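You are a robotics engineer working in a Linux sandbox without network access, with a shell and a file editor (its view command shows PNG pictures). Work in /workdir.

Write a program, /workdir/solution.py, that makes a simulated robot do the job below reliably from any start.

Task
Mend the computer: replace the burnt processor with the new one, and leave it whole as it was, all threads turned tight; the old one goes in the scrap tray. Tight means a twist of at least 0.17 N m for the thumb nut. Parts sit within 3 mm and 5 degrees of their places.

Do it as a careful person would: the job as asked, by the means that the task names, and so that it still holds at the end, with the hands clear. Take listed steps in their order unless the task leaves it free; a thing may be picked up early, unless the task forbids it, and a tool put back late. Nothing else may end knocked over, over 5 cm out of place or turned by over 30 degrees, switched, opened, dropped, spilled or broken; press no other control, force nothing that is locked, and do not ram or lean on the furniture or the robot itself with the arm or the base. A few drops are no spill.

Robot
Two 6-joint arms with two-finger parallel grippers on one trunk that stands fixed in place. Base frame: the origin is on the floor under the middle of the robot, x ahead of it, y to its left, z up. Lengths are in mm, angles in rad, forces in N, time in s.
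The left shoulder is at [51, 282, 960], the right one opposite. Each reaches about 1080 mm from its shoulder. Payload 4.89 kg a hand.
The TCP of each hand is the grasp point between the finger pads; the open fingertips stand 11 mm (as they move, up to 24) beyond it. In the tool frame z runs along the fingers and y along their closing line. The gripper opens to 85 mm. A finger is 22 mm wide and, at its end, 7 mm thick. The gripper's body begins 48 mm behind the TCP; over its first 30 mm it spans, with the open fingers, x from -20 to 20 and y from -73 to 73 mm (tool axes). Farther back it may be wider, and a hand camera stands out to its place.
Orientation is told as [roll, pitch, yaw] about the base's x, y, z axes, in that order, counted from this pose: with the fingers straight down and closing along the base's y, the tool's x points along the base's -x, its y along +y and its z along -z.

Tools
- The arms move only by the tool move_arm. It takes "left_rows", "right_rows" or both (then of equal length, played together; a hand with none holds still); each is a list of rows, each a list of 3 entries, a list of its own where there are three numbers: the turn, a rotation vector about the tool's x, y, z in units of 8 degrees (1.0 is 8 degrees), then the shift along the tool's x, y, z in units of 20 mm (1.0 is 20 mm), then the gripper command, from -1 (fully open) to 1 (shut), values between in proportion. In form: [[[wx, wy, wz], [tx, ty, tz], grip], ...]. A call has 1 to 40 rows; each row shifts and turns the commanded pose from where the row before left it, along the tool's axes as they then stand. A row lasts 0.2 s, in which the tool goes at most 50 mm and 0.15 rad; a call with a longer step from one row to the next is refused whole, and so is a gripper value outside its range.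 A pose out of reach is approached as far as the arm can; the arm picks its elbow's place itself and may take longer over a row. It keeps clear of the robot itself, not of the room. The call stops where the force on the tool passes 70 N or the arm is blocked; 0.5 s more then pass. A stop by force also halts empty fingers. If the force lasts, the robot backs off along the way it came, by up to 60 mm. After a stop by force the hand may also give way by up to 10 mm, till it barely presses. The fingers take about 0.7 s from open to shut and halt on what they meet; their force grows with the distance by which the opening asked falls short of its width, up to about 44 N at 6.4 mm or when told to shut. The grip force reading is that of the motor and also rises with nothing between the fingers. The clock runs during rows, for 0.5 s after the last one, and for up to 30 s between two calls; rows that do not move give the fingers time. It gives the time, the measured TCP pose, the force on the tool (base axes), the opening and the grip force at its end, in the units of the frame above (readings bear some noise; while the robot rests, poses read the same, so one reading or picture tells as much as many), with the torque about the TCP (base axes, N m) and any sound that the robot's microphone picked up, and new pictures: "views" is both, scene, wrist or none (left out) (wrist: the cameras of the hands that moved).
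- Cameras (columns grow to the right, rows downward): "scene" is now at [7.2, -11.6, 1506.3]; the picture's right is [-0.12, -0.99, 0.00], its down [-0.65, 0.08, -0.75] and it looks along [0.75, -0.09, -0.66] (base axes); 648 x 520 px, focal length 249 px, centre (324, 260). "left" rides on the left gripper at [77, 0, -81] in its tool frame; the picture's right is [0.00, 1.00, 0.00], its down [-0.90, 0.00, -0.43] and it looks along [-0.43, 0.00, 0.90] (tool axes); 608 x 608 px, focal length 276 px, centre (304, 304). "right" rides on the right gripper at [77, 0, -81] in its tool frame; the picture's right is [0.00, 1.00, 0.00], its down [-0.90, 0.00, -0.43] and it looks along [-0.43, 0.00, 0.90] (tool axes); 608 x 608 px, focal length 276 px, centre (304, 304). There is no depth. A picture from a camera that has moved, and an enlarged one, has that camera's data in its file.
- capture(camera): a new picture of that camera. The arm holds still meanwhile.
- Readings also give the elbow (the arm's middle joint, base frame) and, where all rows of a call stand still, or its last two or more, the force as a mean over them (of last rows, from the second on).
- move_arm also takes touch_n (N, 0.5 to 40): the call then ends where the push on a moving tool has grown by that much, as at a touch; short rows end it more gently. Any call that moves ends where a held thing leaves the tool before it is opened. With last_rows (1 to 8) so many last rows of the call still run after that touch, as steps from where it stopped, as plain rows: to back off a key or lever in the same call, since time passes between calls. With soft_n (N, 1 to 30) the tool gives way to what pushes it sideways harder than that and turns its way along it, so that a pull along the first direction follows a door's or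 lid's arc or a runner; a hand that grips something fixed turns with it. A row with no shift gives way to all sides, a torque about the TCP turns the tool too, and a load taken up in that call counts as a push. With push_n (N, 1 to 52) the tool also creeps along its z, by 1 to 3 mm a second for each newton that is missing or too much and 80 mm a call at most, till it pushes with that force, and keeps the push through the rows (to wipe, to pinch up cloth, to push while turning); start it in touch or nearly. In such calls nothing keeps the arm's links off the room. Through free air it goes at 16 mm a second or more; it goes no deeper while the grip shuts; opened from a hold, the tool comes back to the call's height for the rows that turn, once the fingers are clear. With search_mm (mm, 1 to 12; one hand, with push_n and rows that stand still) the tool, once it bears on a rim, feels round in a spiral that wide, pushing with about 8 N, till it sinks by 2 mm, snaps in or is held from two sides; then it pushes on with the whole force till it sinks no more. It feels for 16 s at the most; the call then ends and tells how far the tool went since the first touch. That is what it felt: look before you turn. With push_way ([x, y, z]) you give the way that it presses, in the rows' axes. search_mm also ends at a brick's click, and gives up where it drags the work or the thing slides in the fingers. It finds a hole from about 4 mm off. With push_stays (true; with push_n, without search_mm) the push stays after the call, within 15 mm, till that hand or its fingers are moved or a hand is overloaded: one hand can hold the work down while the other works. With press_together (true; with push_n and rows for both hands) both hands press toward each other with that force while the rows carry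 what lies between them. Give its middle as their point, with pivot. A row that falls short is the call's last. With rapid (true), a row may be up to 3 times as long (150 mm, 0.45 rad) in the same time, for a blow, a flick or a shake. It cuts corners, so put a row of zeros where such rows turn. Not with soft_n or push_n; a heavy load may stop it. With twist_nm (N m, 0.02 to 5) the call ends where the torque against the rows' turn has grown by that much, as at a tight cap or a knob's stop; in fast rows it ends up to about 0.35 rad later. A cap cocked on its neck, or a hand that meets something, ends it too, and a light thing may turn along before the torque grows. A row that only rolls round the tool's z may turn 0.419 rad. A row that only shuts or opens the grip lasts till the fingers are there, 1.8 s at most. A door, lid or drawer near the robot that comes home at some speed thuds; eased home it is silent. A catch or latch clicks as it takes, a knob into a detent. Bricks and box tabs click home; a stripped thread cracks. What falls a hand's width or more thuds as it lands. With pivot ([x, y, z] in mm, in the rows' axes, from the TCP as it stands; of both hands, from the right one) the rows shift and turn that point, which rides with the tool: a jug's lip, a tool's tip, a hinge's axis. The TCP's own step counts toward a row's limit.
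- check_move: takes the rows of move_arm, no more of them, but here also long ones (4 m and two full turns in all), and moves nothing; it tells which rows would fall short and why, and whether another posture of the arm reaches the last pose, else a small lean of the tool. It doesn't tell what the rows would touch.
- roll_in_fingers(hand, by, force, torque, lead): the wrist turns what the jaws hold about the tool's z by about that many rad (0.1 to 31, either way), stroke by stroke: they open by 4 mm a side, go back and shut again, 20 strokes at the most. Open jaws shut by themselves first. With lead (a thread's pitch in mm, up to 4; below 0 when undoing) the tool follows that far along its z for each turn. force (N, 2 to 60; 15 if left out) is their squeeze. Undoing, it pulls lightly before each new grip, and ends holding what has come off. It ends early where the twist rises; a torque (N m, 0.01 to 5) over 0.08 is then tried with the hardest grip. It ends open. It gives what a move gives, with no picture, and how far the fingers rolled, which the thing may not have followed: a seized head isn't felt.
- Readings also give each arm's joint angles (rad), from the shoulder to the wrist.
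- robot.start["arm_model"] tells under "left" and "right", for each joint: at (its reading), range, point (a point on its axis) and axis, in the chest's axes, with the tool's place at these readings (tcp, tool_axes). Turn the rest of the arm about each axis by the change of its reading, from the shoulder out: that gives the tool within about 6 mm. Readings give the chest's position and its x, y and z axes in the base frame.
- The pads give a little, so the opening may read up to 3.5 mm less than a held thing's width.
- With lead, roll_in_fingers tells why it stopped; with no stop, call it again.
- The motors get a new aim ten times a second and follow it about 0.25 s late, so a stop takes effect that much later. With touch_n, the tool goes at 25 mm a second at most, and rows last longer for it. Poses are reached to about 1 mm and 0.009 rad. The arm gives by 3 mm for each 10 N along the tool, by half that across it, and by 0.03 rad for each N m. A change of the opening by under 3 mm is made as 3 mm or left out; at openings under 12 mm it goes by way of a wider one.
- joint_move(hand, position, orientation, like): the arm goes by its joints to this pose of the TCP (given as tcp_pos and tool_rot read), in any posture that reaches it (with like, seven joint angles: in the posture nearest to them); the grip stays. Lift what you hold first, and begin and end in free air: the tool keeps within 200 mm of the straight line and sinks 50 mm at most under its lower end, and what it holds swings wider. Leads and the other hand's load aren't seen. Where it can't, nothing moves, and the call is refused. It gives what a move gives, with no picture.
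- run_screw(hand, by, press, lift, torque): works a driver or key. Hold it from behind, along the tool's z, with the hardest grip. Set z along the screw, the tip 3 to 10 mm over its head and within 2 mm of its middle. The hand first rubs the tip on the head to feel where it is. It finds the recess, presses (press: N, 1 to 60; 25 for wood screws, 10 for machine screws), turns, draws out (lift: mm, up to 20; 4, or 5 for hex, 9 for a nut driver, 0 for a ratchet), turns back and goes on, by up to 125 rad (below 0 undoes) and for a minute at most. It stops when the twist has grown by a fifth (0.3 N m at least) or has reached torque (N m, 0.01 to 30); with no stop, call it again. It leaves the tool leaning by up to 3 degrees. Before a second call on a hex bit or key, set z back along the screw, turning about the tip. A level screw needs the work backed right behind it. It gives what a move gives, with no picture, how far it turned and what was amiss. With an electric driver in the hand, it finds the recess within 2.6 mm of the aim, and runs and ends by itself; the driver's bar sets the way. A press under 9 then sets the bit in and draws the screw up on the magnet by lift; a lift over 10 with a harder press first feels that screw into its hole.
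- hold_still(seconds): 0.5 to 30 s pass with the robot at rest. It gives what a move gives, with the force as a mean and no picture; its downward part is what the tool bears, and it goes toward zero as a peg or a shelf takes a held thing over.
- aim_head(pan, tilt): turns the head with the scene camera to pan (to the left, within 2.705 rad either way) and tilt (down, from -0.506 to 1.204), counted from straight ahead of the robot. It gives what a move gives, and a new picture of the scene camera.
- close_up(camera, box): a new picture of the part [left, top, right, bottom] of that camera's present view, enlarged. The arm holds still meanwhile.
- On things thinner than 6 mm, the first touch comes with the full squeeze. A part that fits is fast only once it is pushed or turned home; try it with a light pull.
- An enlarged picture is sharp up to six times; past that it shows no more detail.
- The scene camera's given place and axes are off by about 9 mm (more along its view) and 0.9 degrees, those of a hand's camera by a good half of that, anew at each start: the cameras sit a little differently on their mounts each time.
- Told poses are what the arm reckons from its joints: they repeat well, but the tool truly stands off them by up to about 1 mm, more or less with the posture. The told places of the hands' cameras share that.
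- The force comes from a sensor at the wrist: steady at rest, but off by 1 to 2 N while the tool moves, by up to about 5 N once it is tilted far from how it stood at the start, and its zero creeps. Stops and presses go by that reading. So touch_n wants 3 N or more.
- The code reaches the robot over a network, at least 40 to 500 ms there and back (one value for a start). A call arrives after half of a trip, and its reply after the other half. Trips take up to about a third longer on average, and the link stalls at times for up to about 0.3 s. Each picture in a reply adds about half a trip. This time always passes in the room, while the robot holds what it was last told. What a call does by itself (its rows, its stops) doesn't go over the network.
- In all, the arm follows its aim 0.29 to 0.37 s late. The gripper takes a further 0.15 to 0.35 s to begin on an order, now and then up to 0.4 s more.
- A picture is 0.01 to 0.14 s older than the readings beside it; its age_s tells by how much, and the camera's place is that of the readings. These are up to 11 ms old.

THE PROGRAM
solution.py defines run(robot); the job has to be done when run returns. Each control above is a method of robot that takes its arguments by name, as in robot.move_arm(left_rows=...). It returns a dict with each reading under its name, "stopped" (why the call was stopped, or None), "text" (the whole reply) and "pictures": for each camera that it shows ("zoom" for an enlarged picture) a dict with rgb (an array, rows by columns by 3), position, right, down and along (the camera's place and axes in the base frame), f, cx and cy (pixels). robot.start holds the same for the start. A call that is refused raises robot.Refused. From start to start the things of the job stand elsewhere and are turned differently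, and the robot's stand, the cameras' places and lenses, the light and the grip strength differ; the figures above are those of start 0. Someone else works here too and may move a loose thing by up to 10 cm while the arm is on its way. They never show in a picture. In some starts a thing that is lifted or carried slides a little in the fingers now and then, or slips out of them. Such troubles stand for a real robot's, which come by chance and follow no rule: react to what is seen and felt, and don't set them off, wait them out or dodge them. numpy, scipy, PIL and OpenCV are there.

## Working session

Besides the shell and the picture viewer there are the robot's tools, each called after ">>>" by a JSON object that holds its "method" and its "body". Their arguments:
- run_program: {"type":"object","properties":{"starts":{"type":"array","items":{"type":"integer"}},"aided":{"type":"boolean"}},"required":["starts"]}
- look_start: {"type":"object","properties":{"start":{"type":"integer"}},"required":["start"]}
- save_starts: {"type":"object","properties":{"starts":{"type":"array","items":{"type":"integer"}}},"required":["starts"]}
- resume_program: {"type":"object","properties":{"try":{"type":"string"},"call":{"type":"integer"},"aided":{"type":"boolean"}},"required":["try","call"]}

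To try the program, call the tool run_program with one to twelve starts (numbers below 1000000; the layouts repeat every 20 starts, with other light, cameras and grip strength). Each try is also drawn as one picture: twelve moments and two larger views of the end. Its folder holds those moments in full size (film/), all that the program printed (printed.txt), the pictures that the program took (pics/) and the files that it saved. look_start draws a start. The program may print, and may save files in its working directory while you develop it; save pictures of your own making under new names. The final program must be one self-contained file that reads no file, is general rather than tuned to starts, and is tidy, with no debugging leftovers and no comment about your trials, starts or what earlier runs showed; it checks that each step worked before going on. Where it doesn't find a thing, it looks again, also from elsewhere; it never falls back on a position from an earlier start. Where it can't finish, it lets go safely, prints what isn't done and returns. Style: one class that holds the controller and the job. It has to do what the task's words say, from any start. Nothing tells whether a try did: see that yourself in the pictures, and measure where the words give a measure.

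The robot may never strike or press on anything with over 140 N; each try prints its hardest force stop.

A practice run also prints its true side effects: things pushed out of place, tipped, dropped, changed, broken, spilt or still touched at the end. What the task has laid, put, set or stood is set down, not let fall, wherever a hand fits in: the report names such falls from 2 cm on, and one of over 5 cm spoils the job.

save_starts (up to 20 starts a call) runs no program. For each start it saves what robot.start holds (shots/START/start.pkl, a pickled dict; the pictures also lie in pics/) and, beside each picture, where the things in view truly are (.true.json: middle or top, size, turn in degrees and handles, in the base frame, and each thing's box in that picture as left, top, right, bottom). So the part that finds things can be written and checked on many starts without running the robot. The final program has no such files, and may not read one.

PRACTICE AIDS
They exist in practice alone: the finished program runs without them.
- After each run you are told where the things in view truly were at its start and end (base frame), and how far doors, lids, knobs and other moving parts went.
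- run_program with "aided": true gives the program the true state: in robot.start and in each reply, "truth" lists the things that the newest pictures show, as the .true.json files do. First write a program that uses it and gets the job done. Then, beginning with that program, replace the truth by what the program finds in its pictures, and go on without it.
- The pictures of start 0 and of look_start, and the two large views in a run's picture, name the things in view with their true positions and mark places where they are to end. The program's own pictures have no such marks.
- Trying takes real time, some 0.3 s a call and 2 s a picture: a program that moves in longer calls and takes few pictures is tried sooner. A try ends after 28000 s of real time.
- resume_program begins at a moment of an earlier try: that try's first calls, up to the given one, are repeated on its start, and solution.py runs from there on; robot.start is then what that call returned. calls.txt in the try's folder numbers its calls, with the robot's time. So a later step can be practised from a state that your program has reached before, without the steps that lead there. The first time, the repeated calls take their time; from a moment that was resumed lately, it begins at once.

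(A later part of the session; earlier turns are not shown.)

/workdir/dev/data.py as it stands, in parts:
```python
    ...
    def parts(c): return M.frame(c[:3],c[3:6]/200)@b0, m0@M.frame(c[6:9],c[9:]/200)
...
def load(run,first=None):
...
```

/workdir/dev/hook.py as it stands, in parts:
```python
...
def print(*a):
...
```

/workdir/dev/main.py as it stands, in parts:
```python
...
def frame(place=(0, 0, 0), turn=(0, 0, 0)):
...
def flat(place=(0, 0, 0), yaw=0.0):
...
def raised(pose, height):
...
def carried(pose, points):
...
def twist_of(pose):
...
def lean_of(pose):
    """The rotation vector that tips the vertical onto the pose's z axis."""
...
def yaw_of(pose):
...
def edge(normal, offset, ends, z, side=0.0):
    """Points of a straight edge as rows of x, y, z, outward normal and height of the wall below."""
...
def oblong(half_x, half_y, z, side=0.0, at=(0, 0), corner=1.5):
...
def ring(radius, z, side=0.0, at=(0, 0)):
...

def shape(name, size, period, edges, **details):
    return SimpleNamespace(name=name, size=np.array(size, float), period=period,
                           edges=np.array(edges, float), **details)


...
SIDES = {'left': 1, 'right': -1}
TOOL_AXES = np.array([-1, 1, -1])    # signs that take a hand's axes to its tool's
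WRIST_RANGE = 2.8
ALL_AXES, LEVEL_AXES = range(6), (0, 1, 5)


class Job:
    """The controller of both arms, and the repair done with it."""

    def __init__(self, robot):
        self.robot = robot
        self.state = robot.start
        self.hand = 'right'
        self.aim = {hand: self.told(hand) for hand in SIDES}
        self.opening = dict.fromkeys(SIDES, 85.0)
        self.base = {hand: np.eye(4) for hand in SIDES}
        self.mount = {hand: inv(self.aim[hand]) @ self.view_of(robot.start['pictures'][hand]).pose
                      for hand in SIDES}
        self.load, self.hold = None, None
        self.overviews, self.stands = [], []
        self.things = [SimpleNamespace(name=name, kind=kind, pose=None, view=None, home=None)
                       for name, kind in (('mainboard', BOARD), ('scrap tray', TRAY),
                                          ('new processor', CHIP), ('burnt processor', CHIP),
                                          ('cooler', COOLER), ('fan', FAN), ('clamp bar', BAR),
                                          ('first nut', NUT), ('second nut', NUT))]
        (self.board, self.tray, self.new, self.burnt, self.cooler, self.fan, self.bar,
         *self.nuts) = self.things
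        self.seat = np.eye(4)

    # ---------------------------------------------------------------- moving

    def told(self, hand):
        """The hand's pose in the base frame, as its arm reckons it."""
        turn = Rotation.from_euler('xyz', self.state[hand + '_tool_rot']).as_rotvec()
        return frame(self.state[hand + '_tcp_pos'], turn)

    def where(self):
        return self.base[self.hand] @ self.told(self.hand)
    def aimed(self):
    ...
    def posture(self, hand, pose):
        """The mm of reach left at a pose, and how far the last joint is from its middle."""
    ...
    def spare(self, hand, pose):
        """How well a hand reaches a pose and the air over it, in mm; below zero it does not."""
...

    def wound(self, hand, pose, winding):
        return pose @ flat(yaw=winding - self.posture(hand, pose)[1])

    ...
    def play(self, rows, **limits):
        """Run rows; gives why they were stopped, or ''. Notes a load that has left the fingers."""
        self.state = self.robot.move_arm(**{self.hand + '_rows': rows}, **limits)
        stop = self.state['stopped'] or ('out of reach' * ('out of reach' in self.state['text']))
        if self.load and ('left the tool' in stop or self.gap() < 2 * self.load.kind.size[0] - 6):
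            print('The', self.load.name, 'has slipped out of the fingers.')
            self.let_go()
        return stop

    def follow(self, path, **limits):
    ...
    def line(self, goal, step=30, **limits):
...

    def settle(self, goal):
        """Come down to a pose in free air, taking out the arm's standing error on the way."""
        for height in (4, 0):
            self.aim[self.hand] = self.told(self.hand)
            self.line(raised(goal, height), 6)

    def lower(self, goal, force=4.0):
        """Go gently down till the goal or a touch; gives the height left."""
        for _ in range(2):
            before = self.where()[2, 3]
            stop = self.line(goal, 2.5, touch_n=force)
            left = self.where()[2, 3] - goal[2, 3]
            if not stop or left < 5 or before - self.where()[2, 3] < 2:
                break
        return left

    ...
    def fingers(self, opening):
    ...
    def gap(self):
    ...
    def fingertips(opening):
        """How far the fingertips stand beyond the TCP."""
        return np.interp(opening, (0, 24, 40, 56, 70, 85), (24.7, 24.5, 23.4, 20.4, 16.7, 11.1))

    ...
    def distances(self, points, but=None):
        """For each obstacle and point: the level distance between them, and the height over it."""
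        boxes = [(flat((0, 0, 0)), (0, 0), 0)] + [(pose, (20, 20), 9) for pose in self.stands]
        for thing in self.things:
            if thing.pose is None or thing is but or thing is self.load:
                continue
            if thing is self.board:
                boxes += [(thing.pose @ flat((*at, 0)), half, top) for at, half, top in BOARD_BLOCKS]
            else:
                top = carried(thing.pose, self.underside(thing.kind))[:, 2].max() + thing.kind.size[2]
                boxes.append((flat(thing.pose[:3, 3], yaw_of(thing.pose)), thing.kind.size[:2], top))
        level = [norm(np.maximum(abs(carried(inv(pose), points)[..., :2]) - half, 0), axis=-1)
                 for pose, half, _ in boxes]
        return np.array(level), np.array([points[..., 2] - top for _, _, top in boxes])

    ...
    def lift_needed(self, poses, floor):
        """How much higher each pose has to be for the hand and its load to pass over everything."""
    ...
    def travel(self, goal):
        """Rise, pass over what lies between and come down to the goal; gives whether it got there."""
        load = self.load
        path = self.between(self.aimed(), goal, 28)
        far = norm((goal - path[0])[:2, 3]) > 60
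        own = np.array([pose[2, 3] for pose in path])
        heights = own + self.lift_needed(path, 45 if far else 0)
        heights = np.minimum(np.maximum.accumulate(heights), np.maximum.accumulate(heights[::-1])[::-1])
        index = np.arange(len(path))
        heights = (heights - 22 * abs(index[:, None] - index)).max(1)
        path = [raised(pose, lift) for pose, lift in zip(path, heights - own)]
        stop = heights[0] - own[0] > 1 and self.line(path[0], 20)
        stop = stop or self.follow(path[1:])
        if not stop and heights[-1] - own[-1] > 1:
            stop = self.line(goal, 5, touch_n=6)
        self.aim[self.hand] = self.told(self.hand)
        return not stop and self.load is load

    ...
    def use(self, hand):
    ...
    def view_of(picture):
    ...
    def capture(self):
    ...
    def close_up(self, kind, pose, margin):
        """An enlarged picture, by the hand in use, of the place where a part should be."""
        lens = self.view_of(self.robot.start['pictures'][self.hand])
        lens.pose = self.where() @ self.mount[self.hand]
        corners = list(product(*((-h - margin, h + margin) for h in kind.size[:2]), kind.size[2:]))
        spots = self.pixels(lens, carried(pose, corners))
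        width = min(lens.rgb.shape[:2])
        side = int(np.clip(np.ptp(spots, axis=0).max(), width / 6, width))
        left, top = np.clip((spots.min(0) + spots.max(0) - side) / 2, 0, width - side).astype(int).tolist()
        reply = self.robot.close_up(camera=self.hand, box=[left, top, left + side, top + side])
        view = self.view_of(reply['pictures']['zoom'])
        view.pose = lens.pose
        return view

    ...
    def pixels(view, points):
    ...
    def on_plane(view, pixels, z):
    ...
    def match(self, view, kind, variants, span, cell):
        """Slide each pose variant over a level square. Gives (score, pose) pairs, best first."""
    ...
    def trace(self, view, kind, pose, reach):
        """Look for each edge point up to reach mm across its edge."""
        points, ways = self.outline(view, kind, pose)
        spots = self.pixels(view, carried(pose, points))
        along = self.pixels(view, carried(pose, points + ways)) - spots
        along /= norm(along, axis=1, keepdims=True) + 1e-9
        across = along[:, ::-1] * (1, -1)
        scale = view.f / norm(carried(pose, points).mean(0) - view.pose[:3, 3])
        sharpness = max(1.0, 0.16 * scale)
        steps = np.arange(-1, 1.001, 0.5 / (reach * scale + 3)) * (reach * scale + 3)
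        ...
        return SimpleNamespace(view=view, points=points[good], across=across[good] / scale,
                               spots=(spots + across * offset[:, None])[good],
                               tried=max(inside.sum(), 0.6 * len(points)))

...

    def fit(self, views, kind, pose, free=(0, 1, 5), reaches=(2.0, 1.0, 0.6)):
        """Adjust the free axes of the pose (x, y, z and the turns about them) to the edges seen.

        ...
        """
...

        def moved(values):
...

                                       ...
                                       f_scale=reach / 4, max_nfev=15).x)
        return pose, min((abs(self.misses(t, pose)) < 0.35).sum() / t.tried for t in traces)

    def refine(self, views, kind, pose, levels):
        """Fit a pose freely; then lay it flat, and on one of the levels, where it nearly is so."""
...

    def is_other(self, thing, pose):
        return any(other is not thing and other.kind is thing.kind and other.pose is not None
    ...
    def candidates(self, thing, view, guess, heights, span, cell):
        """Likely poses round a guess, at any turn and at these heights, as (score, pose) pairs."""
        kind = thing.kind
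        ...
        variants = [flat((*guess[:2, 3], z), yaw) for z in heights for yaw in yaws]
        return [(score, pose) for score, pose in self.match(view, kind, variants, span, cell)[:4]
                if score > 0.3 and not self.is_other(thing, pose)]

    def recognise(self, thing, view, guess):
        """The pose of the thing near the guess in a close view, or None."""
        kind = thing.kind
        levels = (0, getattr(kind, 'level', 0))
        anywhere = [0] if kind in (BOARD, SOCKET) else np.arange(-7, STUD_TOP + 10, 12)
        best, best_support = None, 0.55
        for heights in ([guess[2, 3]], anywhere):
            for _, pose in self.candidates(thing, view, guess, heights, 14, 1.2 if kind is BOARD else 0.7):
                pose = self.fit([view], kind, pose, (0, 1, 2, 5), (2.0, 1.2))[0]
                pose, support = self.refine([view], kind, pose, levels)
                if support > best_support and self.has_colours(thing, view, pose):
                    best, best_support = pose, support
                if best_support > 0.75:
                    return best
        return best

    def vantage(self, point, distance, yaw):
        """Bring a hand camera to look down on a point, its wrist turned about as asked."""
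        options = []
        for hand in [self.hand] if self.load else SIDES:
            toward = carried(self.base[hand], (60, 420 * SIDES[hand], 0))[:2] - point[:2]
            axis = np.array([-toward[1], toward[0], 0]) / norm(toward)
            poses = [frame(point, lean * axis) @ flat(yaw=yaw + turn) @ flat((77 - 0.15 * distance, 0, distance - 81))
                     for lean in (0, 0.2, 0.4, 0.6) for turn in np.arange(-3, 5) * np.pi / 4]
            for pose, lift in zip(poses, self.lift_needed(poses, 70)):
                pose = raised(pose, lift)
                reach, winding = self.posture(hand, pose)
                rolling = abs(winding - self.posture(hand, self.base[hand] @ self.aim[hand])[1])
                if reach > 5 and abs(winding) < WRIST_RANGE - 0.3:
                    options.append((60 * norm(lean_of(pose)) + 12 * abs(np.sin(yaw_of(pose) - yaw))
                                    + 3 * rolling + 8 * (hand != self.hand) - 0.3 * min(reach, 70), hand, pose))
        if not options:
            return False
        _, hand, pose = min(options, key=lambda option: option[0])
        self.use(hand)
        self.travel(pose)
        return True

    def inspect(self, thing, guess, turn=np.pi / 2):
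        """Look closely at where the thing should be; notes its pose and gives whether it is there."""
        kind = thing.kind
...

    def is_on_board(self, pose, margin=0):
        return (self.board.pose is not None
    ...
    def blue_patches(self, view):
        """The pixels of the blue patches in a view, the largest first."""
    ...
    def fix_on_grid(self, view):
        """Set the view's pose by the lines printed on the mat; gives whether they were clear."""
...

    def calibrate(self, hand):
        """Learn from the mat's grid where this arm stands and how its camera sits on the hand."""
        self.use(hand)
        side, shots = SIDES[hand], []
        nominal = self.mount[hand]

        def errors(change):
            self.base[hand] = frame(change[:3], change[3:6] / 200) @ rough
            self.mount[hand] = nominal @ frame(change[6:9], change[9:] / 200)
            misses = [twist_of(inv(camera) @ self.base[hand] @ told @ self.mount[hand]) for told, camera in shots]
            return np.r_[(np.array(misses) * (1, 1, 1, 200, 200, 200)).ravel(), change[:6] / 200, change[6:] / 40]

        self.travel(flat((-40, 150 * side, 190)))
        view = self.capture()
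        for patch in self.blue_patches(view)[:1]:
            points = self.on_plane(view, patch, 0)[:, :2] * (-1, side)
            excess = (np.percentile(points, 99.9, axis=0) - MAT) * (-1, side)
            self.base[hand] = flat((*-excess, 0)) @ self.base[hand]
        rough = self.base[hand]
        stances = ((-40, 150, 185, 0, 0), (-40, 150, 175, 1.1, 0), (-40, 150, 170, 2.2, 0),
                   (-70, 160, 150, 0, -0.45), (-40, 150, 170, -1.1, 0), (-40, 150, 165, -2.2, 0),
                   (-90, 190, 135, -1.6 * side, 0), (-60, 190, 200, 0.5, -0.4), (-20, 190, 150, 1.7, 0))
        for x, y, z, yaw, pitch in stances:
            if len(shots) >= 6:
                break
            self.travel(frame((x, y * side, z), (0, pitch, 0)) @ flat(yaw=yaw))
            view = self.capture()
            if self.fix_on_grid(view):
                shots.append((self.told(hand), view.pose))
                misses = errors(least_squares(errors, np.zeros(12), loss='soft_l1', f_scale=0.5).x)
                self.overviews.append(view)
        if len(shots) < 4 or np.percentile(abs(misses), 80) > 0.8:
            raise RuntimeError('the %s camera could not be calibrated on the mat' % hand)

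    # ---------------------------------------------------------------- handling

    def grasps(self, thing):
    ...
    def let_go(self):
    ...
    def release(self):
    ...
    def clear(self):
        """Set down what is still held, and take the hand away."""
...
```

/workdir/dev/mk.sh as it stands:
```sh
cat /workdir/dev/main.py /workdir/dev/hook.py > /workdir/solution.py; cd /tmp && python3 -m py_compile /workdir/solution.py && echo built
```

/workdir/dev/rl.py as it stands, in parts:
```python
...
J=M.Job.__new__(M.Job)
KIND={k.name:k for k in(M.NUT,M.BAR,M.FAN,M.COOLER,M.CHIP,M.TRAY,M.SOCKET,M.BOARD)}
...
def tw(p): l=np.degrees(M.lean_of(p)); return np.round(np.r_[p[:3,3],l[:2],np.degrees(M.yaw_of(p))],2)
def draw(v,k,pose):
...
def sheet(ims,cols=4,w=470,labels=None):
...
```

View /tmp/m.png

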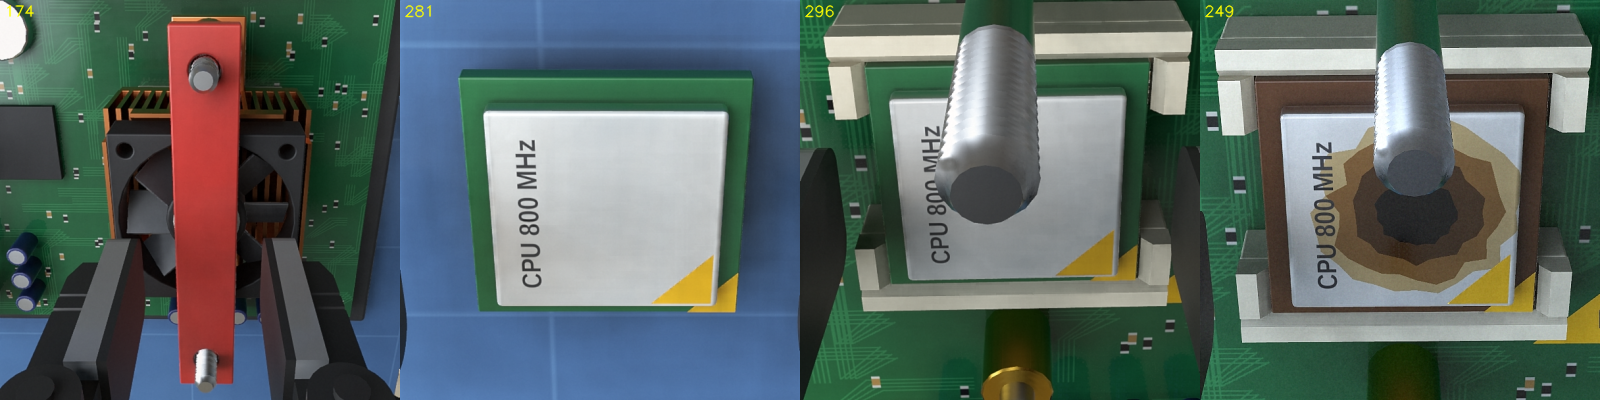

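```bash
cd /workdir && cp dev/main.py dev/main_v1.py && cat > /tmp/ed1.py <<'EOF'
import re
p='/workdir/dev/main.py'
s=open(p).read()
def rep(a,b,cnt=1):
    global s
    assert s.count(a)==cnt,(s.count(a),a)
    s=s.replace(a,b)
def between(a,b,new):
    """replace from start of a up to start of b"""
    global s
    assert s.count(a)==1,(s.count(a),a)
    i=s.index(a); j=s.index(b,i+1)
    s=s[:i]+new+s[j:]

between('def shape(name','SIDES = ', '''def shape(name, size, period, edges, level=0.0, **details):
    return SimpleNamespace(name=name, size=np.array(size, float), period=period,
                           edges=np.array(edges, float), level=level, **details)


def item(name, kind):
    return SimpleNamespace(name=name, kind=kind, pose=None, home=None, views=[], missed=[])


# The parts. size: half width, half length and height. period: the turn after which a part looks
# the same. level: the height of its underside in the computer. tip: how high over its underside
# the fingertips grip it. entry: how far over its level it has to be lifted to come clear.
STUD = 42.0
STUD_TOP = 85.0
NUT = shape('nut', (12.3, 12.3, 14.7), 0, ring(12.3, 14.7, 10) + ring(3.3, 14.7),
            level=74.7, tip=5.3, entry=10.5)
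BAR = shape('bar', (8, 52, 6), np.pi,
            oblong(7.95, 51.85, 6, 5) + ring(3.7, 6, at=(0, STUD)) + ring(3.7, 6, at=(0, -STUD)),
            level=68.7, tip=0.3, entry=16.5)
FAN = shape('fan', (25, 25, 12), np.pi / 2,
            oblong(24.95, 24.95, 12, 12) + ring(23.65, 12) + ring(9, 11.6)
            + sum((ring(2.1, 12, at=at) for at in product((-20.5, 20.5), repeat=2)), []),
            level=55.8, tip=6.3, entry=6.0)
COOLER = shape('cooler', (28, 50, 38.2), np.pi,
               sum((ring(7.5, 38.2, at=(0, s * STUD)) + ring(3.55, 38.2, at=(0, s * STUD))
                    + edge((s, 0), 27.45, (-19, 19), 31.2) + edge((0, s), 26.9, (-19, 19), 31.2)
                    for s in (-1, 1)), []),
               level=30.3, tip=11.0, entry=55.0)
CHIP = shape('chip', (20, 20, 6), np.pi / 2, oblong(20, 20, 1.9, 1.7) + oblong(16.4, 16.4, 6),
             level=24.2, tip=-2.7, entry=7.0)
TRAY = shape('tray', (42.5, 50, 22), np.pi,
             oblong(42.5, 50, 22, corner=13) + oblong(39.5, 47, 22, corner=10))
SOCKET = shape('socket', (25, 48, 28.2), np.pi,
               sum((edge((0, s), 25, (-24, 24), 28.2) + edge((s, 0), 25, (13, 24), 28.2)
                    + edge((s, 0), 25, (-24, -13), 28.2) + ring(5.9, 30.1, at=(0, s * STUD))
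                    for s in (-1, 1)), []))
BOARD = shape('board', (120, 105, 16), 2 * np.pi,
              oblong(95, 95, 6.4, at=(25, -10)) + oblong(85, 85, 16.4, at=(25, -10))
              + oblong(13, 14, 18.4, at=(68, -4)) + ring(10, 19.4, at=(69, -44)))

# What stands up from the mainboard, whose frame lies under the socket: middle, half size, top.
BOARD_BLOCKS = (((25, -10), (95, 95), 17), ((25, -78), (76, 11), 47), ((100, 5), (11, 70), 48),
                ((-12, 66), (29, 5), 30), ((72, 49), (5, 16), 30),
                ((0, STUD), (4, 4), STUD_TOP), ((0, -STUD), (4, 4), STUD_TOP))
# Points on the yellow corner of the processor, and on the yellow mark beside the socket.
MARKS = {'chip': ((-18.2, 18.2, 2), (-14, 14, 6), (-13, 13.5, 6)),
         'socket': ((-31, 32, 16), (-30, 33, 16), (-32, 31, 16))}
MAT = np.array([155.0, 270.0])    # half size of the blue field
GRID = 50                         # spacing of the lines printed on it
TRAY_FLOOR = 4.0
RAILS = 8.0                       # height of the rails under the new processor
PITCH = 1.0                       # of the studs' thread
TIGHT = 0.17                      # N m that the task asks of a nut
TWIST = 0.27                      # N m that it is given
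TRIES = 8

''')
between('WRIST_RANGE = ','class Job','''WRIST_RANGE = 2.8
FINEST_STEP = np.array([0.65, 0.65, 0.65, 0.006, 0.006, 0.006])
LEVEL_AXES, UPRIGHT_AXES, ALL_AXES = (0, 1, 5), (0, 1, 2, 5), range(6)
# Where the left hand looks at the grid from; the right one mirrors it: place, lean and yaw.
STANCES = (((-40, 150, 185), (0, 0), 0), ((-40, 150, 175), (0, 0), 1.1),
           ((-40, 150, 170), (0, 0), 2.2), ((-60, 40, 150), (0, 0), 1.6),
           ((-70, -150, 160), (0, 0), 0.8), ((-80, -60, 150), (0, 0), -1.2),
           ((-80, 130, 165), (0, 0), -2.2), ((-90, 190, 135), (0, 0), -1.4),
           ((-70, 160, 150), (0, -0.45), -0.3), ((-60, 190, 160), (0.35, 0), 0),
           ((10, 150, 170), (-0.25, -0.25), 0.3))


''')
between("        self.mount = {hand","    # ---------------------------------------------------------------- moving",'''        self.lens = {hand: self.view_of(robot.start['pictures'][hand]) for hand in SIDES}
        self.mount = {hand: inv(self.aim[hand]) @ self.lens[hand].pose for hand in SIDES}
        self.load, self.hold = None, None
        self.overviews, self.stands = [], []
        self.board, self.tray = item('mainboard', BOARD), item('scrap tray', TRAY)
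        self.new, self.burnt = item('new processor', CHIP), item('burnt processor', CHIP)
        self.nuts = [item('first nut', NUT), item('second nut', NUT)]
        self.stack = [item('cooler', COOLER), item('fan', FAN), item('clamp bar', BAR)] + self.nuts
        self.parts = [self.new, self.burnt] + self.stack
        self.things = [self.board, self.tray] + self.parts
        self.seat = np.eye(4)

''')
rep('''        if self.load and ('left the tool' in stop or self.gap() < 2 * self.load.kind.size[0] - 6):
            print('The', self.load.name, 'has slipped out of the fingers.')
            self.let_go()
        return stop
''','''        if self.load and self.gap() < self.load.kind.size[0]:
            print('The', self.load.name, 'has slipped out of the fingers.')
            self.release()
            return 'slipped'
        return stop
''')
between('    def settle(self','    def lower(self','''    def anchor(self):
        """Take the arm's reading as its aim, where they differ by more than its finest step."""
        aim, told = self.aim[self.hand], self.told(self.hand)
        error = np.r_[(told - aim)[:3, 3], twist_of(told @ inv(aim))[3:]]
        shift, turn = np.split(error * (abs(error) > FINEST_STEP), 2)
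        self.aim[self.hand] = frame(aim[:3, 3] + shift, turn) @ frame(turn=twist_of(aim)[3:])

    def line_up(self, goal):
        """Come exactly over a goal, a little lower than the hand is now."""
        self.anchor()
        self.line(raised(goal, self.aimed()[2, 3] - goal[2, 3] - 3), 3, touch_n=6)

''')
rep("return np.interp(opening, (0, 24, 40, 56, 70, 85), (24.7, 24.5, 23.4, 20.4, 16.7, 11.1))","return np.interp(opening, (0, 24, 40, 56, 70, 85), (23.9, 23.7, 22.6, 19.7, 16.1, 11))")
rep("boxes = [(flat((0, 0, 0)), (0, 0), 0)] + [(pose, (20, 20), 9) for pose in self.stands]","boxes = [(flat(), (0, 0), 0)] + [(pose, CHIP.size[:2], RAILS) for pose in self.stands]")
rep('''        far = norm((goal - path[0])[:2, 3]) > 60
''','''        far = norm((goal - path[0])[:2, 3]) > 25
''')
rep('''        self.aim[self.hand] = self.told(self.hand)
        return not stop and self.load is load''','''        return not stop and self.load is load''')
rep('''        load = self.load
        path = self.between(self.aimed(), goal, 28)''','''        self.anchor()
        path = self.between(self.aimed(), goal, 28)''')
rep("        return not stop and self.load is load","        return not stop")
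rep('''        lens = self.view_of(self.robot.start['pictures'][self.hand])
        lens.pose''','''        lens = self.lens[self.hand]
        lens.pose''')
rep('''                               spots=(spots + across * offset[:, None])[good],
''','''                               spots=(spots + across * offset[:, None])[good], slack=max(0.35, 0.5 / scale),
''')
rep("free=(0, 1, 5), reaches","free=LEVEL_AXES, reaches")
rep("(abs(self.misses(t, pose)) < 0.35).sum()","(abs(self.misses(t, pose)) < t.slack).sum()")
between('    def refine(self','    def is_other(self','''    def support(self, views, kind, pose):
        """How well the worst view bears out a pose, each being allowed a small shift of its own."""
        fits = [self.fit([view], kind, pose, (0, 1), (1.0, 0.6)) for view in views]
        return min(share * (norm((own - pose)[:3, 3]) < 1.4) for own, share in fits)

    def refine(self, views, kind, pose):
        """Fit a pose: flat and on a known level, unless the views clearly show it otherwise."""
        if kind in (BOARD, SOCKET):
            pose = self.fit(views, kind, flat((*pose[:2, 3], 0), yaw_of(pose)))[0]
            return pose, self.support(views, kind, pose)
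        leaning = self.fit(views, kind, pose, ALL_AXES)[0]
        pose = self.fit(views, kind, flat(pose[:3, 3], yaw_of(pose)), UPRIGHT_AXES)[0]
        levels = (0, kind.level) + (TRAY_FLOOR, RAILS) * (kind is CHIP)
        step = min((level - pose[2, 3] for level in levels), key=abs)
        if abs(step) < (1.5 if len(views) > 1 else 3.0):
            pose = self.fit(views, kind, raised(pose, step))[0]
        support, rival = self.support(views, kind, pose), self.support(views, kind, leaning)
        if rival > support + 0.1 and norm(lean_of(leaning)) > 0.06:
            return leaning, rival
        return pose, support

    def turned_to_mark(self, view, kind, pose):
        """The pose, turned by quarters till the yellow mark is where it belongs; None if unclear."""
        turned = [pose @ flat(yaw=quarters * np.pi / 2) for quarters in range(4)]
        tints = np.array([self.tint(view, option, MARKS[kind.name]) for option in turned])
        yellowness = (tints[:, :2].min(1) - tints[:, 2]) / tints.max(1)
        return turned[yellowness.argmax()] if np.diff(np.sort(yellowness))[-1] > 0.2 else None

    def has_colours(self, thing, view, pose):
        def tint(points):
            return self.tint(view, pose, np.array(points)[:, :3])

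        kind = thing.kind
        if kind is CHIP:
            rim, lid = tint(oblong(18.2, 18.2, 2, corner=8)), tint(oblong(14, 14, 6, corner=8))
            if thing is self.new:
                return rim[1] > rim[0] and lid[0] > 1.3 * rim[0] and np.ptp(lid) < 0.35 * lid.max()
            return rim[0] > rim[1]
        if kind is FAN:
            return tint(ring(5, 12)).sum() > 1.15 * tint(ring(24.3, 12)).sum()
        if kind is BAR:
            red, green, _ = tint(oblong(4, 28, 6))
            return red > 1.1 * green
        if kind is COOLER:
            red, _, blue = tint(ring(5.7, 38.2, at=(0, STUD)) + ring(5.7, 38.2, at=(0, -STUD)))
            return red > 1.05 * blue
        if kind is TRAY:
            _, green, blue = tint(oblong(41, 48.5, 22, corner=12))
            return green > 1.08 * blue
        if kind is NUT:
            top = tint(ring(8, 14.7))
            return np.ptp(top) < 0.5 * top.max()
        return True

''')
between('    def recognise(self','    def is_on_board(self','''    def recognise(self, thing, view, guess):
        """The pose of the thing near the guess in a close view, or None."""
        kind = thing.kind
        anywhere = [0] if kind in (BOARD, SOCKET) else np.arange(-7, STUD_TOP + 10, 12)
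        best, best_support = None, 0.62
        for heights in ([guess[2, 3]], anywhere):
            for pose in self.candidates(thing, view, guess, heights, 14, 1.2 if kind is BOARD else 0.7):
                pose = self.fit([view], kind, pose, UPRIGHT_AXES, (2.0, 1.2))[0]
                pose, support = self.refine([view], kind, pose)
                if support > best_support and self.has_colours(thing, view, pose):
                    best, best_support = pose, support
                if best_support > 0.78:
                    break
            if best_support > 0.78:
                break
        if best is not None and (thing is self.new or kind is SOCKET):
            return self.turned_to_mark(view, kind, best)
        return best

    def vantage(self, point, distance, earlier=()):
        """Bring a hand camera to look down on a point, from another side than earlier views did."""
        def bearing(camera):
            return (camera[:3, 3] - point) / norm(camera[:3, 3] - point)

        options = []
        for hand in [self.hand] if self.load else SIDES:
            toward = carried(self.base[hand], (60, 420 * SIDES[hand], 0))[:2] - point[:2]
            axis = np.array([-toward[1], toward[0], 0]) / norm(toward)
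            stand_off = flat((77 - (0.12 if self.load else 0.28) * distance, 0, distance - 81))
            poses = [frame(point, lean * axis) @ flat(yaw=yaw) @ stand_off
                     for lean in (0, 0.2, 0.4, 0.6) for yaw in np.arange(8) * np.pi / 4]
            for pose, lift in zip(poses, self.lift_needed(poses, 70)):
                pose = raised(pose, lift)
                reach, winding = self.posture(hand, pose)
                parallax = min([0.4] + [norm(bearing(pose @ self.mount[hand]) - bearing(view.pose))
                                        for view in earlier])
                if reach > 5 and abs(winding) < WRIST_RANGE - 0.3:
                    options.append((60 * norm(lean_of(pose)) + 5 * abs(np.sin(2 * yaw_of(pose)))
                                    + self.effort(hand, pose) - 0.3 * min(reach, 70) - 120 * parallax,
                                    hand, pose))
        if not options:
            return False
        _, hand, pose = min(options, key=lambda option: option[0])
        self.use(hand)
        self.travel(pose)
        return True

    def confirm(self, thing, pose, views):
        """Note the thing's pose if these views agree on it; gives whether they do."""
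        pose, support = self.refine(views, thing.kind, pose)
        if support > 0.5:
            thing.pose, thing.views = pose, views[-2:]
        return support > 0.5

    def inspect(self, thing, guess):
        """Look closely at where the thing should be, till views from two sides agree on its pose."""
        kind, views = thing.kind, thing.views[-1:]
        taken = list(views)
        for _ in range(4):
            middle = carried(guess, (25, -10, 16) if kind is BOARD else (0, 0, kind.size[2]))
            if not self.vantage(middle, 260 if kind is BOARD else 180, taken):
                break
            taken.append(self.close_up(kind, guess, 14))
            pose = self.recognise(thing, taken[-1], guess)
            if pose is None:
                if not views or len(taken) > 2:
                    break
            elif views and self.confirm(thing, pose, views + taken[-1:]):
                return True
            else:
                guess, views = pose, taken[-1:]
        return False

    def sightings(self, thing, view, yaw):
        """Where in a wide picture the thing may lie, as (support, pose) pairs."""
        middle = self.on_plane(view, view.centre[None] - (0, 0.35 * view.f), 0)[0]
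        for offset in product((-100, 0, 100), repeat=2):
            guess = flat(middle + (*offset, 0), yaw)
            low = thing.kind in (BOARD, TRAY) or not self.is_on_board(guess, 60)
            for pose in self.candidates(thing, view, guess, (0,) if low else (0, 22, 45, 70), 54, 1.5)[:2]:
                pose, support = self.fit([view], thing.kind, pose, UPRIGHT_AXES, (2.5, 1.5))
                if -20 < pose[2, 3] < 100 and self.has_colours(thing, view, pose):
                    yield support, pose

    def search(self, thing, views, yaw):
        """Look over wide pictures for the thing, and closely at what may be it, the likeliest first."""
        found, tried = [], []
        for count, view in enumerate(views):
            found += self.sightings(thing, view, yaw)
            for support, pose in sorted(found, key=lambda pair: -pair[0]):
                if (support > max(0.85 - 0.04 * count, 0.5)
                        and all(norm((pose - other)[:2, 3]) > 8 for other in tried)):
                    tried.append(pose)
                    if self.inspect(thing, pose):
                        return True
        return False

    def locate(self, thing):
        """Find the thing where it was last, or else anywhere on and round the mat."""
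        last = np.eye(4) if thing.pose is None else thing.pose
        if self.search(thing, self.overviews, 0) if thing.pose is None else self.inspect(thing, last):
            return
        print('Looking for the %s.' % thing.name)
        thing.views = []
        stations = [last[:2, 3]] + sorted(product((-150, 0, 150), range(-300, 301, 150)),
                                          key=lambda station: norm(station - last[:2, 3]))
        for distance in (290, 220):
            views = (self.capture() for station in stations if self.vantage(np.r_[station, 0.0], distance))
            if self.search(thing, views, yaw_of(last)):
                return
        raise RuntimeError('the %s is nowhere to be seen' % thing.name)

''')
rep('''        """Likely poses round a guess, at any turn and at these heights, as (score, pose) pairs."""''','''        """The likeliest poses round a guess, at any turn and at these heights."""''')
rep("        return [(score, pose) for score, pose in self.match(view, kind, variants, span, cell)[:4]","        return [pose for score, pose in self.match(view, kind, variants, span, cell)[:4]")
rep('''    def wound(self''','''    def effort(self, hand, pose):
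        """What it costs to change to this hand and to roll its wrist to a pose."""
        now = self.base[hand] @ self.aim[hand]
        return 2.5 * abs(self.posture(hand, pose)[1] - self.posture(hand, now)[1]) + 8 * (hand != self.hand)

    def wound(self''')

between('    def calibrate(self','    # ---------------------------------------------------------------- handling','''    def calibrate(self, hand):
        """Learn from the mat's grid where this arm stands and how its camera sits on the hand.

        Gives the pictures taken for it.
        """
        self.use(hand)
        side, shots = SIDES[hand], []
        nominal, ahead = self.mount[hand], flat((0, 0, 200))

        def errors(change):
            self.base[hand] = frame(change[:3], change[3:6] / 200) @ rough
            self.mount[hand] = nominal @ frame(change[6:9], change[9:] / 200)
            misses = [twist_of(inv(view.pose @ ahead) @ self.base[hand] @ told @ self.mount[hand] @ ahead)
                      for told, view in shots]
            return np.r_[(np.array(misses) * (1, 1, 1, 150, 150, 150)).ravel(),
                         change[:6] / 400, change[6:] / 100]

        self.travel(flat((-40, 150 * side, 190)))
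        view = self.capture()
        for patch in self.blue_patches(view)[:1]:
            points = self.on_plane(view, patch, 0)[:, :2] * (-1, side)
            excess = (np.percentile(points, 99.9, axis=0) - MAT) * (-1, side)
            self.base[hand] = flat((*-excess, 0)) @ self.base[hand]
        rough = self.base[hand]
        for (x, y, z), (roll, pitch), yaw in STANCES:
            pose = frame((x, y * side, z), (roll * side, pitch, 0)) @ flat(yaw=yaw * side)
            if self.spare(hand, raised(pose, -40)) > 0 and self.travel(pose):
                view = self.capture()
                if self.fix_on_grid(view):
                    shots.append((self.told(hand), view))
                    misses = errors(least_squares(errors, np.zeros(12), loss='soft_l1', f_scale=0.3).x)
        if len(shots) < 4 or np.percentile(abs(misses), 80) > 0.8:
            raise RuntimeError('the %s camera could not be calibrated on the mat' % hand)
        return [view for _, view in shots]

''')
open(p,'w').write(s)
EOF
python3 /tmp/ed1.py && cat > dev/b1.py <<'EOF'
exec(open('/workdir/dev/data.py').read())
import time
RUNS=('011_start0','011_start1','011_start4','011_start5')
G=pickle.load(open('/tmp/G.pkl','rb'))
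for k,g in G.items():
    kind=KIND[k]; out=[]
    for run,a,b,p in g:
        vs=[view(a),view(b)]
        t=time.time(); q,s=J.refine(vs,kind,p); t=time.time()-t
        u=J.fit(vs,kind,q,M.UPRIGHT_AXES)[0]
        one=[J.refine([v],kind,q) for v in vs]
        out.append('%s:%d z%.1f(%.1f) t%.0f s%.2f|%s'%(run[-1],b['n'],q[2,3],u[2,3]-q[2,3],np.degrees(norm(M.lean_of(q))),s,' '.join('%.1f,%.0f,%.2f'%(o[2,3]-q[2,3],np.degrees(norm(M.lean_of(o))),ss) for o,ss in one)))
    print(k,'%.2fs'%t); 
    for i in range(0,len(out),3): print('   ','   '.join('%-58s'%x for x in out[i:i+3]))
EOF
python3 dev/b1.py
```

```text
nut 0.16s
    0:52 z74.7(0.1) t0 s0.95|0.0,0,0.98 0.0,0,0.95               0:109 z74.7(0.3) t0 s0.95|0.0,0,0.95 0.0,0,0.96              1:54 z74.7(-0.9) t0 s0.92|0.0,0,0.92 0.0,0,0.95           
    1:107 z74.7(0.6) t0 s0.91|0.0,0,0.92 0.0,0,0.95              4:54 z74.7(0.3) t0 s0.86|0.0,0,0.86 0.0,0,0.95               4:111 z74.7(0.1) t0 s0.94|0.0,0,0.94 0.0,0,0.98           
    5:64 z74.7(0.6) t0 s0.83|0.0,0,0.83 0.0,0,0.98               5:120 z74.7(-0.5) t0 s0.96|0.0,0,0.98 0.0,0,0.96             5:511 z0.0(-0.3) t0 s0.97|0.0,0,0.97 0.0,0,1.00           
    5:559 z74.7(-0.3) t0 s0.95|0.0,0,0.95 0.0,0,0.99             5:568 z0.0(-0.3) t0 s0.97|0.0,0,0.97 0.0,0,0.99              5:632 z74.7(0.3) t0 s0.95|0.0,0,0.95 0.0,0,0.98           
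    5:651 z74.7(-0.2) t0 s0.95|0.0,0,0.95 0.0,0,1.00             5:670 z74.7(0.1) t0 s0.94|0.0,0,0.94 0.0,0,0.96           
bar 0.22s
    0:168 z68.7(-0.2) t0 s0.92|0.0,0,0.94 0.0,0,0.86             1:166 z68.7(-0.1) t0 s0.93|0.0,0,0.96 0.0,0,0.86             1:161 z68.7(0.1) t0 s0.95|0.0,0,0.96 0.0,0,0.96           
    1:178 z68.7(0.0) t0 s0.93|0.0,0,0.96 0.0,0,0.94              4:167 z68.7(0.1) t0 s0.91|0.0,0,0.95 0.0,0,0.90              4:163 z68.7(-0.1) t0 s0.91|0.0,0,0.92 0.0,0,0.95          
    4:178 z68.7(-0.2) t0 s0.91|0.0,0,0.92 0.0,0,0.93             5:174 z68.7(-0.8) t0 s0.83|0.0,0,0.85 0.0,0,0.86             5:169 z68.7(-0.2) t0 s0.73|0.0,0,0.93 0.0,0,0.86          
    5:186 z68.7(-0.6) t0 s0.90|0.0,0,0.93 0.0,0,0.91             5:487 z0.0(0.0) t0 s1.00|0.0,0,1.00 0.0,0,1.00               5:501 z68.7(-0.3) t0 s0.92|0.0,0,0.92 0.0,0,0.86          
fan 0.22s
    0:189 z55.8(1.1) t0 s0.91|0.0,0,1.00 0.0,0,0.92              4:199 z55.8(-0.1) t0 s1.00|0.0,0,1.00 0.0,0,1.00             5:207 z55.8(-0.1) t0 s0.94|0.0,0,1.00 0.0,0,0.94          
    5:464 z0.0(-1.1) t0 s0.92|0.0,0,1.00 0.0,0,0.90              5:478 z55.8(0.3) t0 s0.91|0.0,0,0.96 0.0,0,0.91           
cooler 0.30s
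    0:209 z30.3(-0.2) t0 s0.79|0.0,0,0.90 0.0,0,0.81             4:220 z30.3(-0.2) t0 s0.75|0.0,0,0.90 0.0,0,0.78             5:227 z30.3(0.0) t0 s0.75|0.0,0,0.90 0.0,0,0.73           
    5:319 z30.3(0.1) t0 s0.86|0.0,0,0.87 0.0,0,0.90              5:326 z30.3(0.1) t0 s0.78|0.0,0,0.87 0.0,0,0.73              5:339 z30.3(0.3) t0 s0.88|0.0,0,0.86 0.0,0,0.86           
    5:348 z30.3(0.3) t0 s0.77|0.0,0,0.86 0.0,0,0.76              5:361 z30.3(0.3) t0 s0.90|0.0,0,0.90 0.0,0,0.91              5:368 z30.3(0.8) t0 s0.45|0.0,0,0.56 -3.6,5,0.57          
    5:397 z30.3(0.0) t0 s0.86|0.0,0,0.86 0.0,0,0.94              5:404 z30.3(0.2) t0 s0.72|0.0,0,0.86 0.0,0,0.71              5:453 z30.3(0.1) t0 s0.90|0.0,0,0.88 0.0,0,0.92           
chip 0.32s
    0:229 z24.2(0.4) t0 s0.89|0.0,0,0.89 0.0,0,0.89              0:288 z0.0(-0.1) t0 s0.98|0.0,0,1.00 0.0,0,0.98              0:284 z0.0(-0.1) t0 s1.00|0.0,0,1.00 0.0,0,1.00           
    0:301 z0.0(-0.1) t0 s0.99|0.0,0,1.00 0.0,0,0.99              0:297 z0.0(-0.1) t0 s1.00|0.0,0,1.00 0.0,0,1.00              0:312 z0.0(-0.1) t0 s0.98|0.0,0,1.00 0.0,0,0.98           
    0:308 z0.0(-0.2) t0 s1.00|0.0,0,1.00 0.0,0,1.00              0:323 z0.0(-0.7) t0 s0.98|0.0,0,1.00 0.0,0,0.98              0:319 z0.0(-0.1) t0 s1.00|0.0,0,1.00 0.0,0,1.00           
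    0:336 z0.0(0.2) t0 s0.99|0.0,0,1.00 0.0,0,0.99               0:332 z0.0(-0.0) t0 s1.00|0.0,0,1.00 0.0,0,1.00              0:347 z0.0(0.3) t0 s0.99|0.0,0,1.00 0.0,0,0.99            
    1:279 z8.0(-1.2) t0 s0.89|0.0,0,0.89 0.0,0,0.98              1:274 z6.0(-0.0) t0 s0.89|-2.0,0,0.81 2.0,0,0.89             1:290 z9.9(0.0) t0 s0.73|-5.9,0,0.81 -1.9,0,0.92          
    1:285 z8.0(-1.4) t0 s0.81|0.0,0,1.00 -4.0,0,0.81             1:297 z8.0(0.1) t0 s1.00|0.0,0,1.00 0.0,0,1.00               1:312 z8.0(0.3) t0 s0.99|0.0,0,1.00 0.0,0,0.99            
    1:307 z8.0(-0.4) t0 s1.00|0.0,0,1.00 0.0,0,1.00              1:322 z8.0(-0.3) t0 s0.99|0.0,0,1.00 0.0,0,0.99              1:317 z8.0(-0.4) t0 s1.00|0.0,0,1.00 0.0,0,1.00           
    1:334 z8.0(-0.7) t0 s0.99|0.0,0,1.00 0.0,0,0.99              1:329 z8.0(-0.2) t0 s1.00|0.0,0,1.00 0.0,0,1.00              1:345 z8.0(-0.5) t0 s0.99|0.0,0,1.00 0.0,0,0.99           
    1:340 z8.0(-0.2) t0 s1.00|0.0,0,1.00 0.0,0,1.00              1:355 z8.0(0.5) t0 s0.99|0.0,0,1.00 0.0,0,0.99               1:350 z8.0(0.2) t0 s1.00|0.0,0,1.00 0.0,0,1.00            
    1:367 z8.0(0.0) t0 s0.99|0.0,0,1.00 0.0,0,0.99               4:290 z8.0(0.5) t0 s0.86|0.0,0,0.87 0.0,0,0.90               4:316 z0.0(0.1) t0 s0.98|0.0,0,1.00 0.0,0,0.98            
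    4:312 z0.0(-0.6) t0 s1.00|0.0,0,1.00 0.0,0,1.00              4:327 z0.0(-0.0) t0 s0.98|0.0,0,1.00 0.0,0,0.98              4:323 z0.0(-0.6) t0 s1.00|0.0,0,1.00 0.0,0,1.00           
    4:338 z0.0(-0.2) t0 s0.99|0.0,0,1.00 0.0,0,0.98              4:334 z0.0(-0.5) t0 s1.00|0.0,0,1.00 0.0,0,1.00              4:351 z0.0(-0.2) t0 s0.99|0.0,0,1.00 0.0,0,0.99           
    4:347 z0.0(-0.5) t0 s1.00|0.0,0,1.00 0.0,0,1.00              4:362 z0.0(-0.1) t0 s0.99|0.0,0,1.00 0.0,0,0.99              4:358 z0.0(-0.7) t0 s1.00|0.0,0,1.00 0.0,0,1.00           
    4:373 z0.0(-0.2) t0 s0.99|0.0,0,1.00 0.0,0,0.99              4:369 z0.0(-0.4) t0 s1.00|0.0,0,1.00 0.0,0,1.00              5:55 z8.0(0.0) t0 s1.00|0.0,0,1.00 0.0,0,1.00             
    5:281 z8.0(-1.0) t0 s0.99|0.0,0,1.00 0.0,0,0.99              5:296 z24.2(-0.6) t0 s0.74|0.0,0,0.94 0.0,0,0.84          
tray 0.24s
    0:46 z0.0(0.2) t0 s0.91|0.0,0,0.95 0.0,0,0.89                0:241 z0.0(0.1) t0 s0.88|0.0,0,0.95 0.0,0,0.85               0:236 z0.0(0.1) t0 s0.94|0.0,0,0.96 0.0,0,0.95            
    1:249 z0.0(-0.1) t0 s1.00|0.0,0,1.00 0.0,0,1.00              4:48 z0.0(-0.1) t0 s0.88|0.0,0,0.88 0.0,0,0.93               4:255 z0.0(-0.1) t0 s0.66|0.0,0,0.87 0.0,0,0.67           
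    4:249 z0.0(0.1) t0 s0.88|0.0,0,0.95 0.0,0,0.88               5:58 z0.0(0.0) t0 s1.00|0.0,0,1.00 0.0,0,1.00                5:261 z0.0(-0.0) t0 s0.64|0.0,0,1.00 0.0,0,0.56           
    5:256 z0.0(0.1) t0 s1.00|0.0,0,1.00 0.0,0,1.00            
socket 0.04s
    0:252 z0.0(0.0) t0 s0.89|0.0,0,0.95 0.0,0,0.88               4:265 z0.0(-0.1) t0 s0.94|0.0,0,0.92 0.0,0,0.95           
board 0.10s
    0:36 z0.0(0.1) t0 s0.85|0.0,0,0.89 0.0,0,0.85                0:295 z0.0(0.0) t0 s0.89|0.0,0,0.89 0.0,0,0.89               0:330 z0.0(-0.0) t0 s0.89|0.0,0,0.88 0.0,0,0.89           
    1:35 z0.0(-0.1) t0 s0.89|0.0,0,0.91 0.0,0,0.88               1:295 z0.0(-0.2) t0 s0.91|0.0,0,0.91 0.0,0,0.92              1:327 z0.0(-0.1) t0 s0.91|0.0,0,0.92 0.0,0,0.91           
    4:35 z0.0(-0.2) t0 s0.82|0.0,0,0.91 0.0,0,0.82               4:310 z0.0(-0.4) t0 s0.89|0.0,0,0.89 0.0,0,0.91              4:345 z0.0(-0.4) t0 s0.89|0.0,0,0.90 0.0,0,0.89           
    5:35 z0.0(-0.2) t0 s0.91|0.0,0,0.92 0.0,0,0.90               5:342 z0.0(-0.3) t0 s0.91|0.0,0,0.92 0.0,0,0.92           
```

```bash
cd /workdir && cat > /tmp/lib_ed.py <<'EOF'
p='/workdir/dev/main.py'
s=open(p).read()
def rep(a,b,cnt=1):
    global s
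    assert s.count(a)==cnt,(s.count(a),a)
    s=s.replace(a,b)
def between(a,b,new):
    global s
    assert s.count(a)==1,(s.count(a),a)
    i=s.index(a); j=s.index(b,i+1)
    s=s[:i]+new+s[j:]
def save(): open(p,'w').write(s)
EOF
cat > /tmp/ed2.py <<'EOF'
exec(open('/tmp/lib_ed.py').read())
between('    def inspect(self','    def sightings(self','''    def inspect(self, thing, guess):
        """Look closely at where the thing should be, till views from two sides agree on its pose."""
        kind, taken, last = thing.kind, [], None
        for _ in range(4):
            middle = carried(guess, (25, -10, 16) if kind is BOARD else (0, 0, kind.size[2]))
            if not self.vantage(middle, 260 if kind is BOARD else 180, taken):
                break
            view = self.close_up(kind, guess, 14)
            taken.append(view)
            pose = self.recognise(thing, view, guess)
            if pose is None:
                if not last and (len(taken) > 1 or guess is not thing.pose):
                    break
            elif last and self.confirm(thing, pose, [last, view]):
                return True
            else:
                guess, last = pose, view
        return False

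''')
rep("        thing.views = []\n        stations","        stations")
save()
EOF
python3 /tmp/ed2.py; cat > dev/b2.py <<'EOF'
exec(open('/workdir/dev/data.py').read())
import time
RUNS=('011_start0','011_start1','011_start4','011_start5')
J.board,J.tray,J.new=M.item('b',M.BOARD),M.item('t',M.TRAY),M.item('n',M.CHIP)
J.things=[J.board,J.tray,J.new]
for run in RUNS:
    R=[r for r in load(run) if r['what']=='capture'][:14]
    for th,true in ((J.board,(-60,0)),(J.new,(90,170)),(J.tray,(100,-190))):
        J.board.pose=None if th is J.board else M.flat((-60,0,0))
        o=[]; t=time.time()
        for r in R:
            f=list(J.sightings(th,view(r),0))
            T=[s for s,p in f if norm(p[:2,3]-true)<10]; F=[s for s,p in f if norm(p[:2,3]-true)>=10]
            o.append('%2d/%-2d'%(99*max(T+[0]),99*max(F+[0])))
        print(run[-1],th.name,' '.join(o),'%.1fs'%((time.time()-t)/len(R)))
EOF
python3 dev/b2.py
```

```text
0 b  0/63 83/58  0/33  0/54 54/44 71/33 92/41 73/64 76/54 67/61 88/54  0/55  0/41  0/51 3.3s
0 n  0/0   0/48  0/0   0/0   0/23  0/54  0/0   0/88 88/82 85/77 75/78 72/52 98/0  99/0  0.5s
0 t  0/97  0/52  0/96 66/0  97/67 67/41 62/36  0/49  0/38  0/59  0/49  0/56  0/0   0/74 0.9s
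1 b  0/67 78/66  0/58  0/59 37/56 72/34 93/41 82/69 71/61 65/64 92/46  0/58  0/42  0/48 2.9s
1 n  0/54  0/63  0/0   0/0   0/36  0/0   0/0   0/85  0/53 98/78 86/0  64/46 57/0  99/0  0.5s
1 t  0/59  0/46  0/96 72/57 99/61  0/73 67/39  0/52  0/46  0/58  0/58  0/57  0/0   0/82 1.0s
4 b 75/55 82/58  0/35  0/43 58/56 71/44 92/47 74/66 74/58 66/66 89/54  0/56  0/42  0/48 3.4s
4 n  0/60  0/0   0/0   0/0   0/0   0/55  0/0   0/86  0/55 95/89 85/0  82/41 71/0  99/0  0.9s
4 t  0/58  0/59  0/96 90/56  0/92  0/83 64/48  0/56  0/59  0/52  0/48  0/47  0/40  0/76 1.6s
5 b 71/55 76/49  0/40  0/62  0/53 67/38 82/45  0/63 67/55 62/56 82/63  0/56  0/43  0/46 3.4s
5 n  0/58  0/55  0/0   0/0   0/57  0/54  0/0   0/0   0/50 97/0  97/0  90/47 99/0  98/0  0.5s
5 t  0/64  0/72 80/0  77/0  97/67  0/70 79/51  0/0   0/32  0/0   0/0   0/0   0/0   0/0  0.9s
```

```bash
cd /workdir && cat > dev/b3.py <<'EOF'
exec(open('/workdir/dev/data.py').read())
J.board,J.tray,J.new=M.item('b',M.BOARD),M.item('t',M.TRAY),M.item('n',M.CHIP)
J.things=[J.board,J.tray,J.new]; J.board.pose=M.flat((-60,0,0))
ims=[];L=[]
for run in ('011_start0','011_start4'):
    R=[r for r in load(run) if r['what']=='capture'][:14]
    for th,true in ((J.new,(90,170)),(J.tray,(100,-190))):
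        for i,r in enumerate(R):
            v=view(r)
            f=[(s,p) for s,p in J.sightings(th,v,0) if s>0.72 and norm(p[:2,3]-true)>=10]
            for s,p in f[:1]:
                print(run,th.name,i,round(s,2),tw(p))
                c=J.pixels(v,p[:3,3]).astype(int); im=np.pad(draw(v,th.kind,p),((100,100),(100,100),(0,0)))
                ims.append(im[c[1]+10:c[1]+190,c[0]+10:c[0]+190]); L.append(f'{run[-1]} {th.name} {i}')
sheet(ims[:12],6,260,L)
EOF
python3 dev/b3.py
```

```text
011_start0 n 7 0.89 [ 65.58 167.38  38.38   0.     0.     0.04]
011_start0 n 8 0.84 [ 59.68 168.17  44.51   0.     0.     3.17]
011_start0 n 9 0.78 [ 65.98 155.99  40.13   0.     0.    -3.35]
011_start0 n 10 0.79 [ 77.68 157.93  36.8    0.     0.    -0.04]
011_start0 t 0 0.97 [  83.38 -189.02   -1.81    0.      0.     -0.02]
011_start0 t 2 0.97 [  83.48 -189.65   -1.2     0.      0.     -0.06]
011_start0 t 13 0.75 [-77.86  34.91   0.06   0.     0.     0.02]
011_start4 n 7 0.88 [ 58.43 168.01  45.05   0.     0.     0.7 ]
011_start4 n 9 0.91 [ 68.92 161.79  35.79   0.     0.     0.29]
011_start4 t 2 0.97 [  83.92 -189.8    -0.74    0.      0.     -0.03]
011_start4 t 4 0.86 [  72.78 -187.87   -3.07    0.      0.     -1.03]
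011_start4 t 5 0.79 [  83.56 -186.67   -0.44    0.      0.     -2.  ]
011_start4 t 13 0.77 [-76.46  37.47   2.2    0.     0.     0.19]
```

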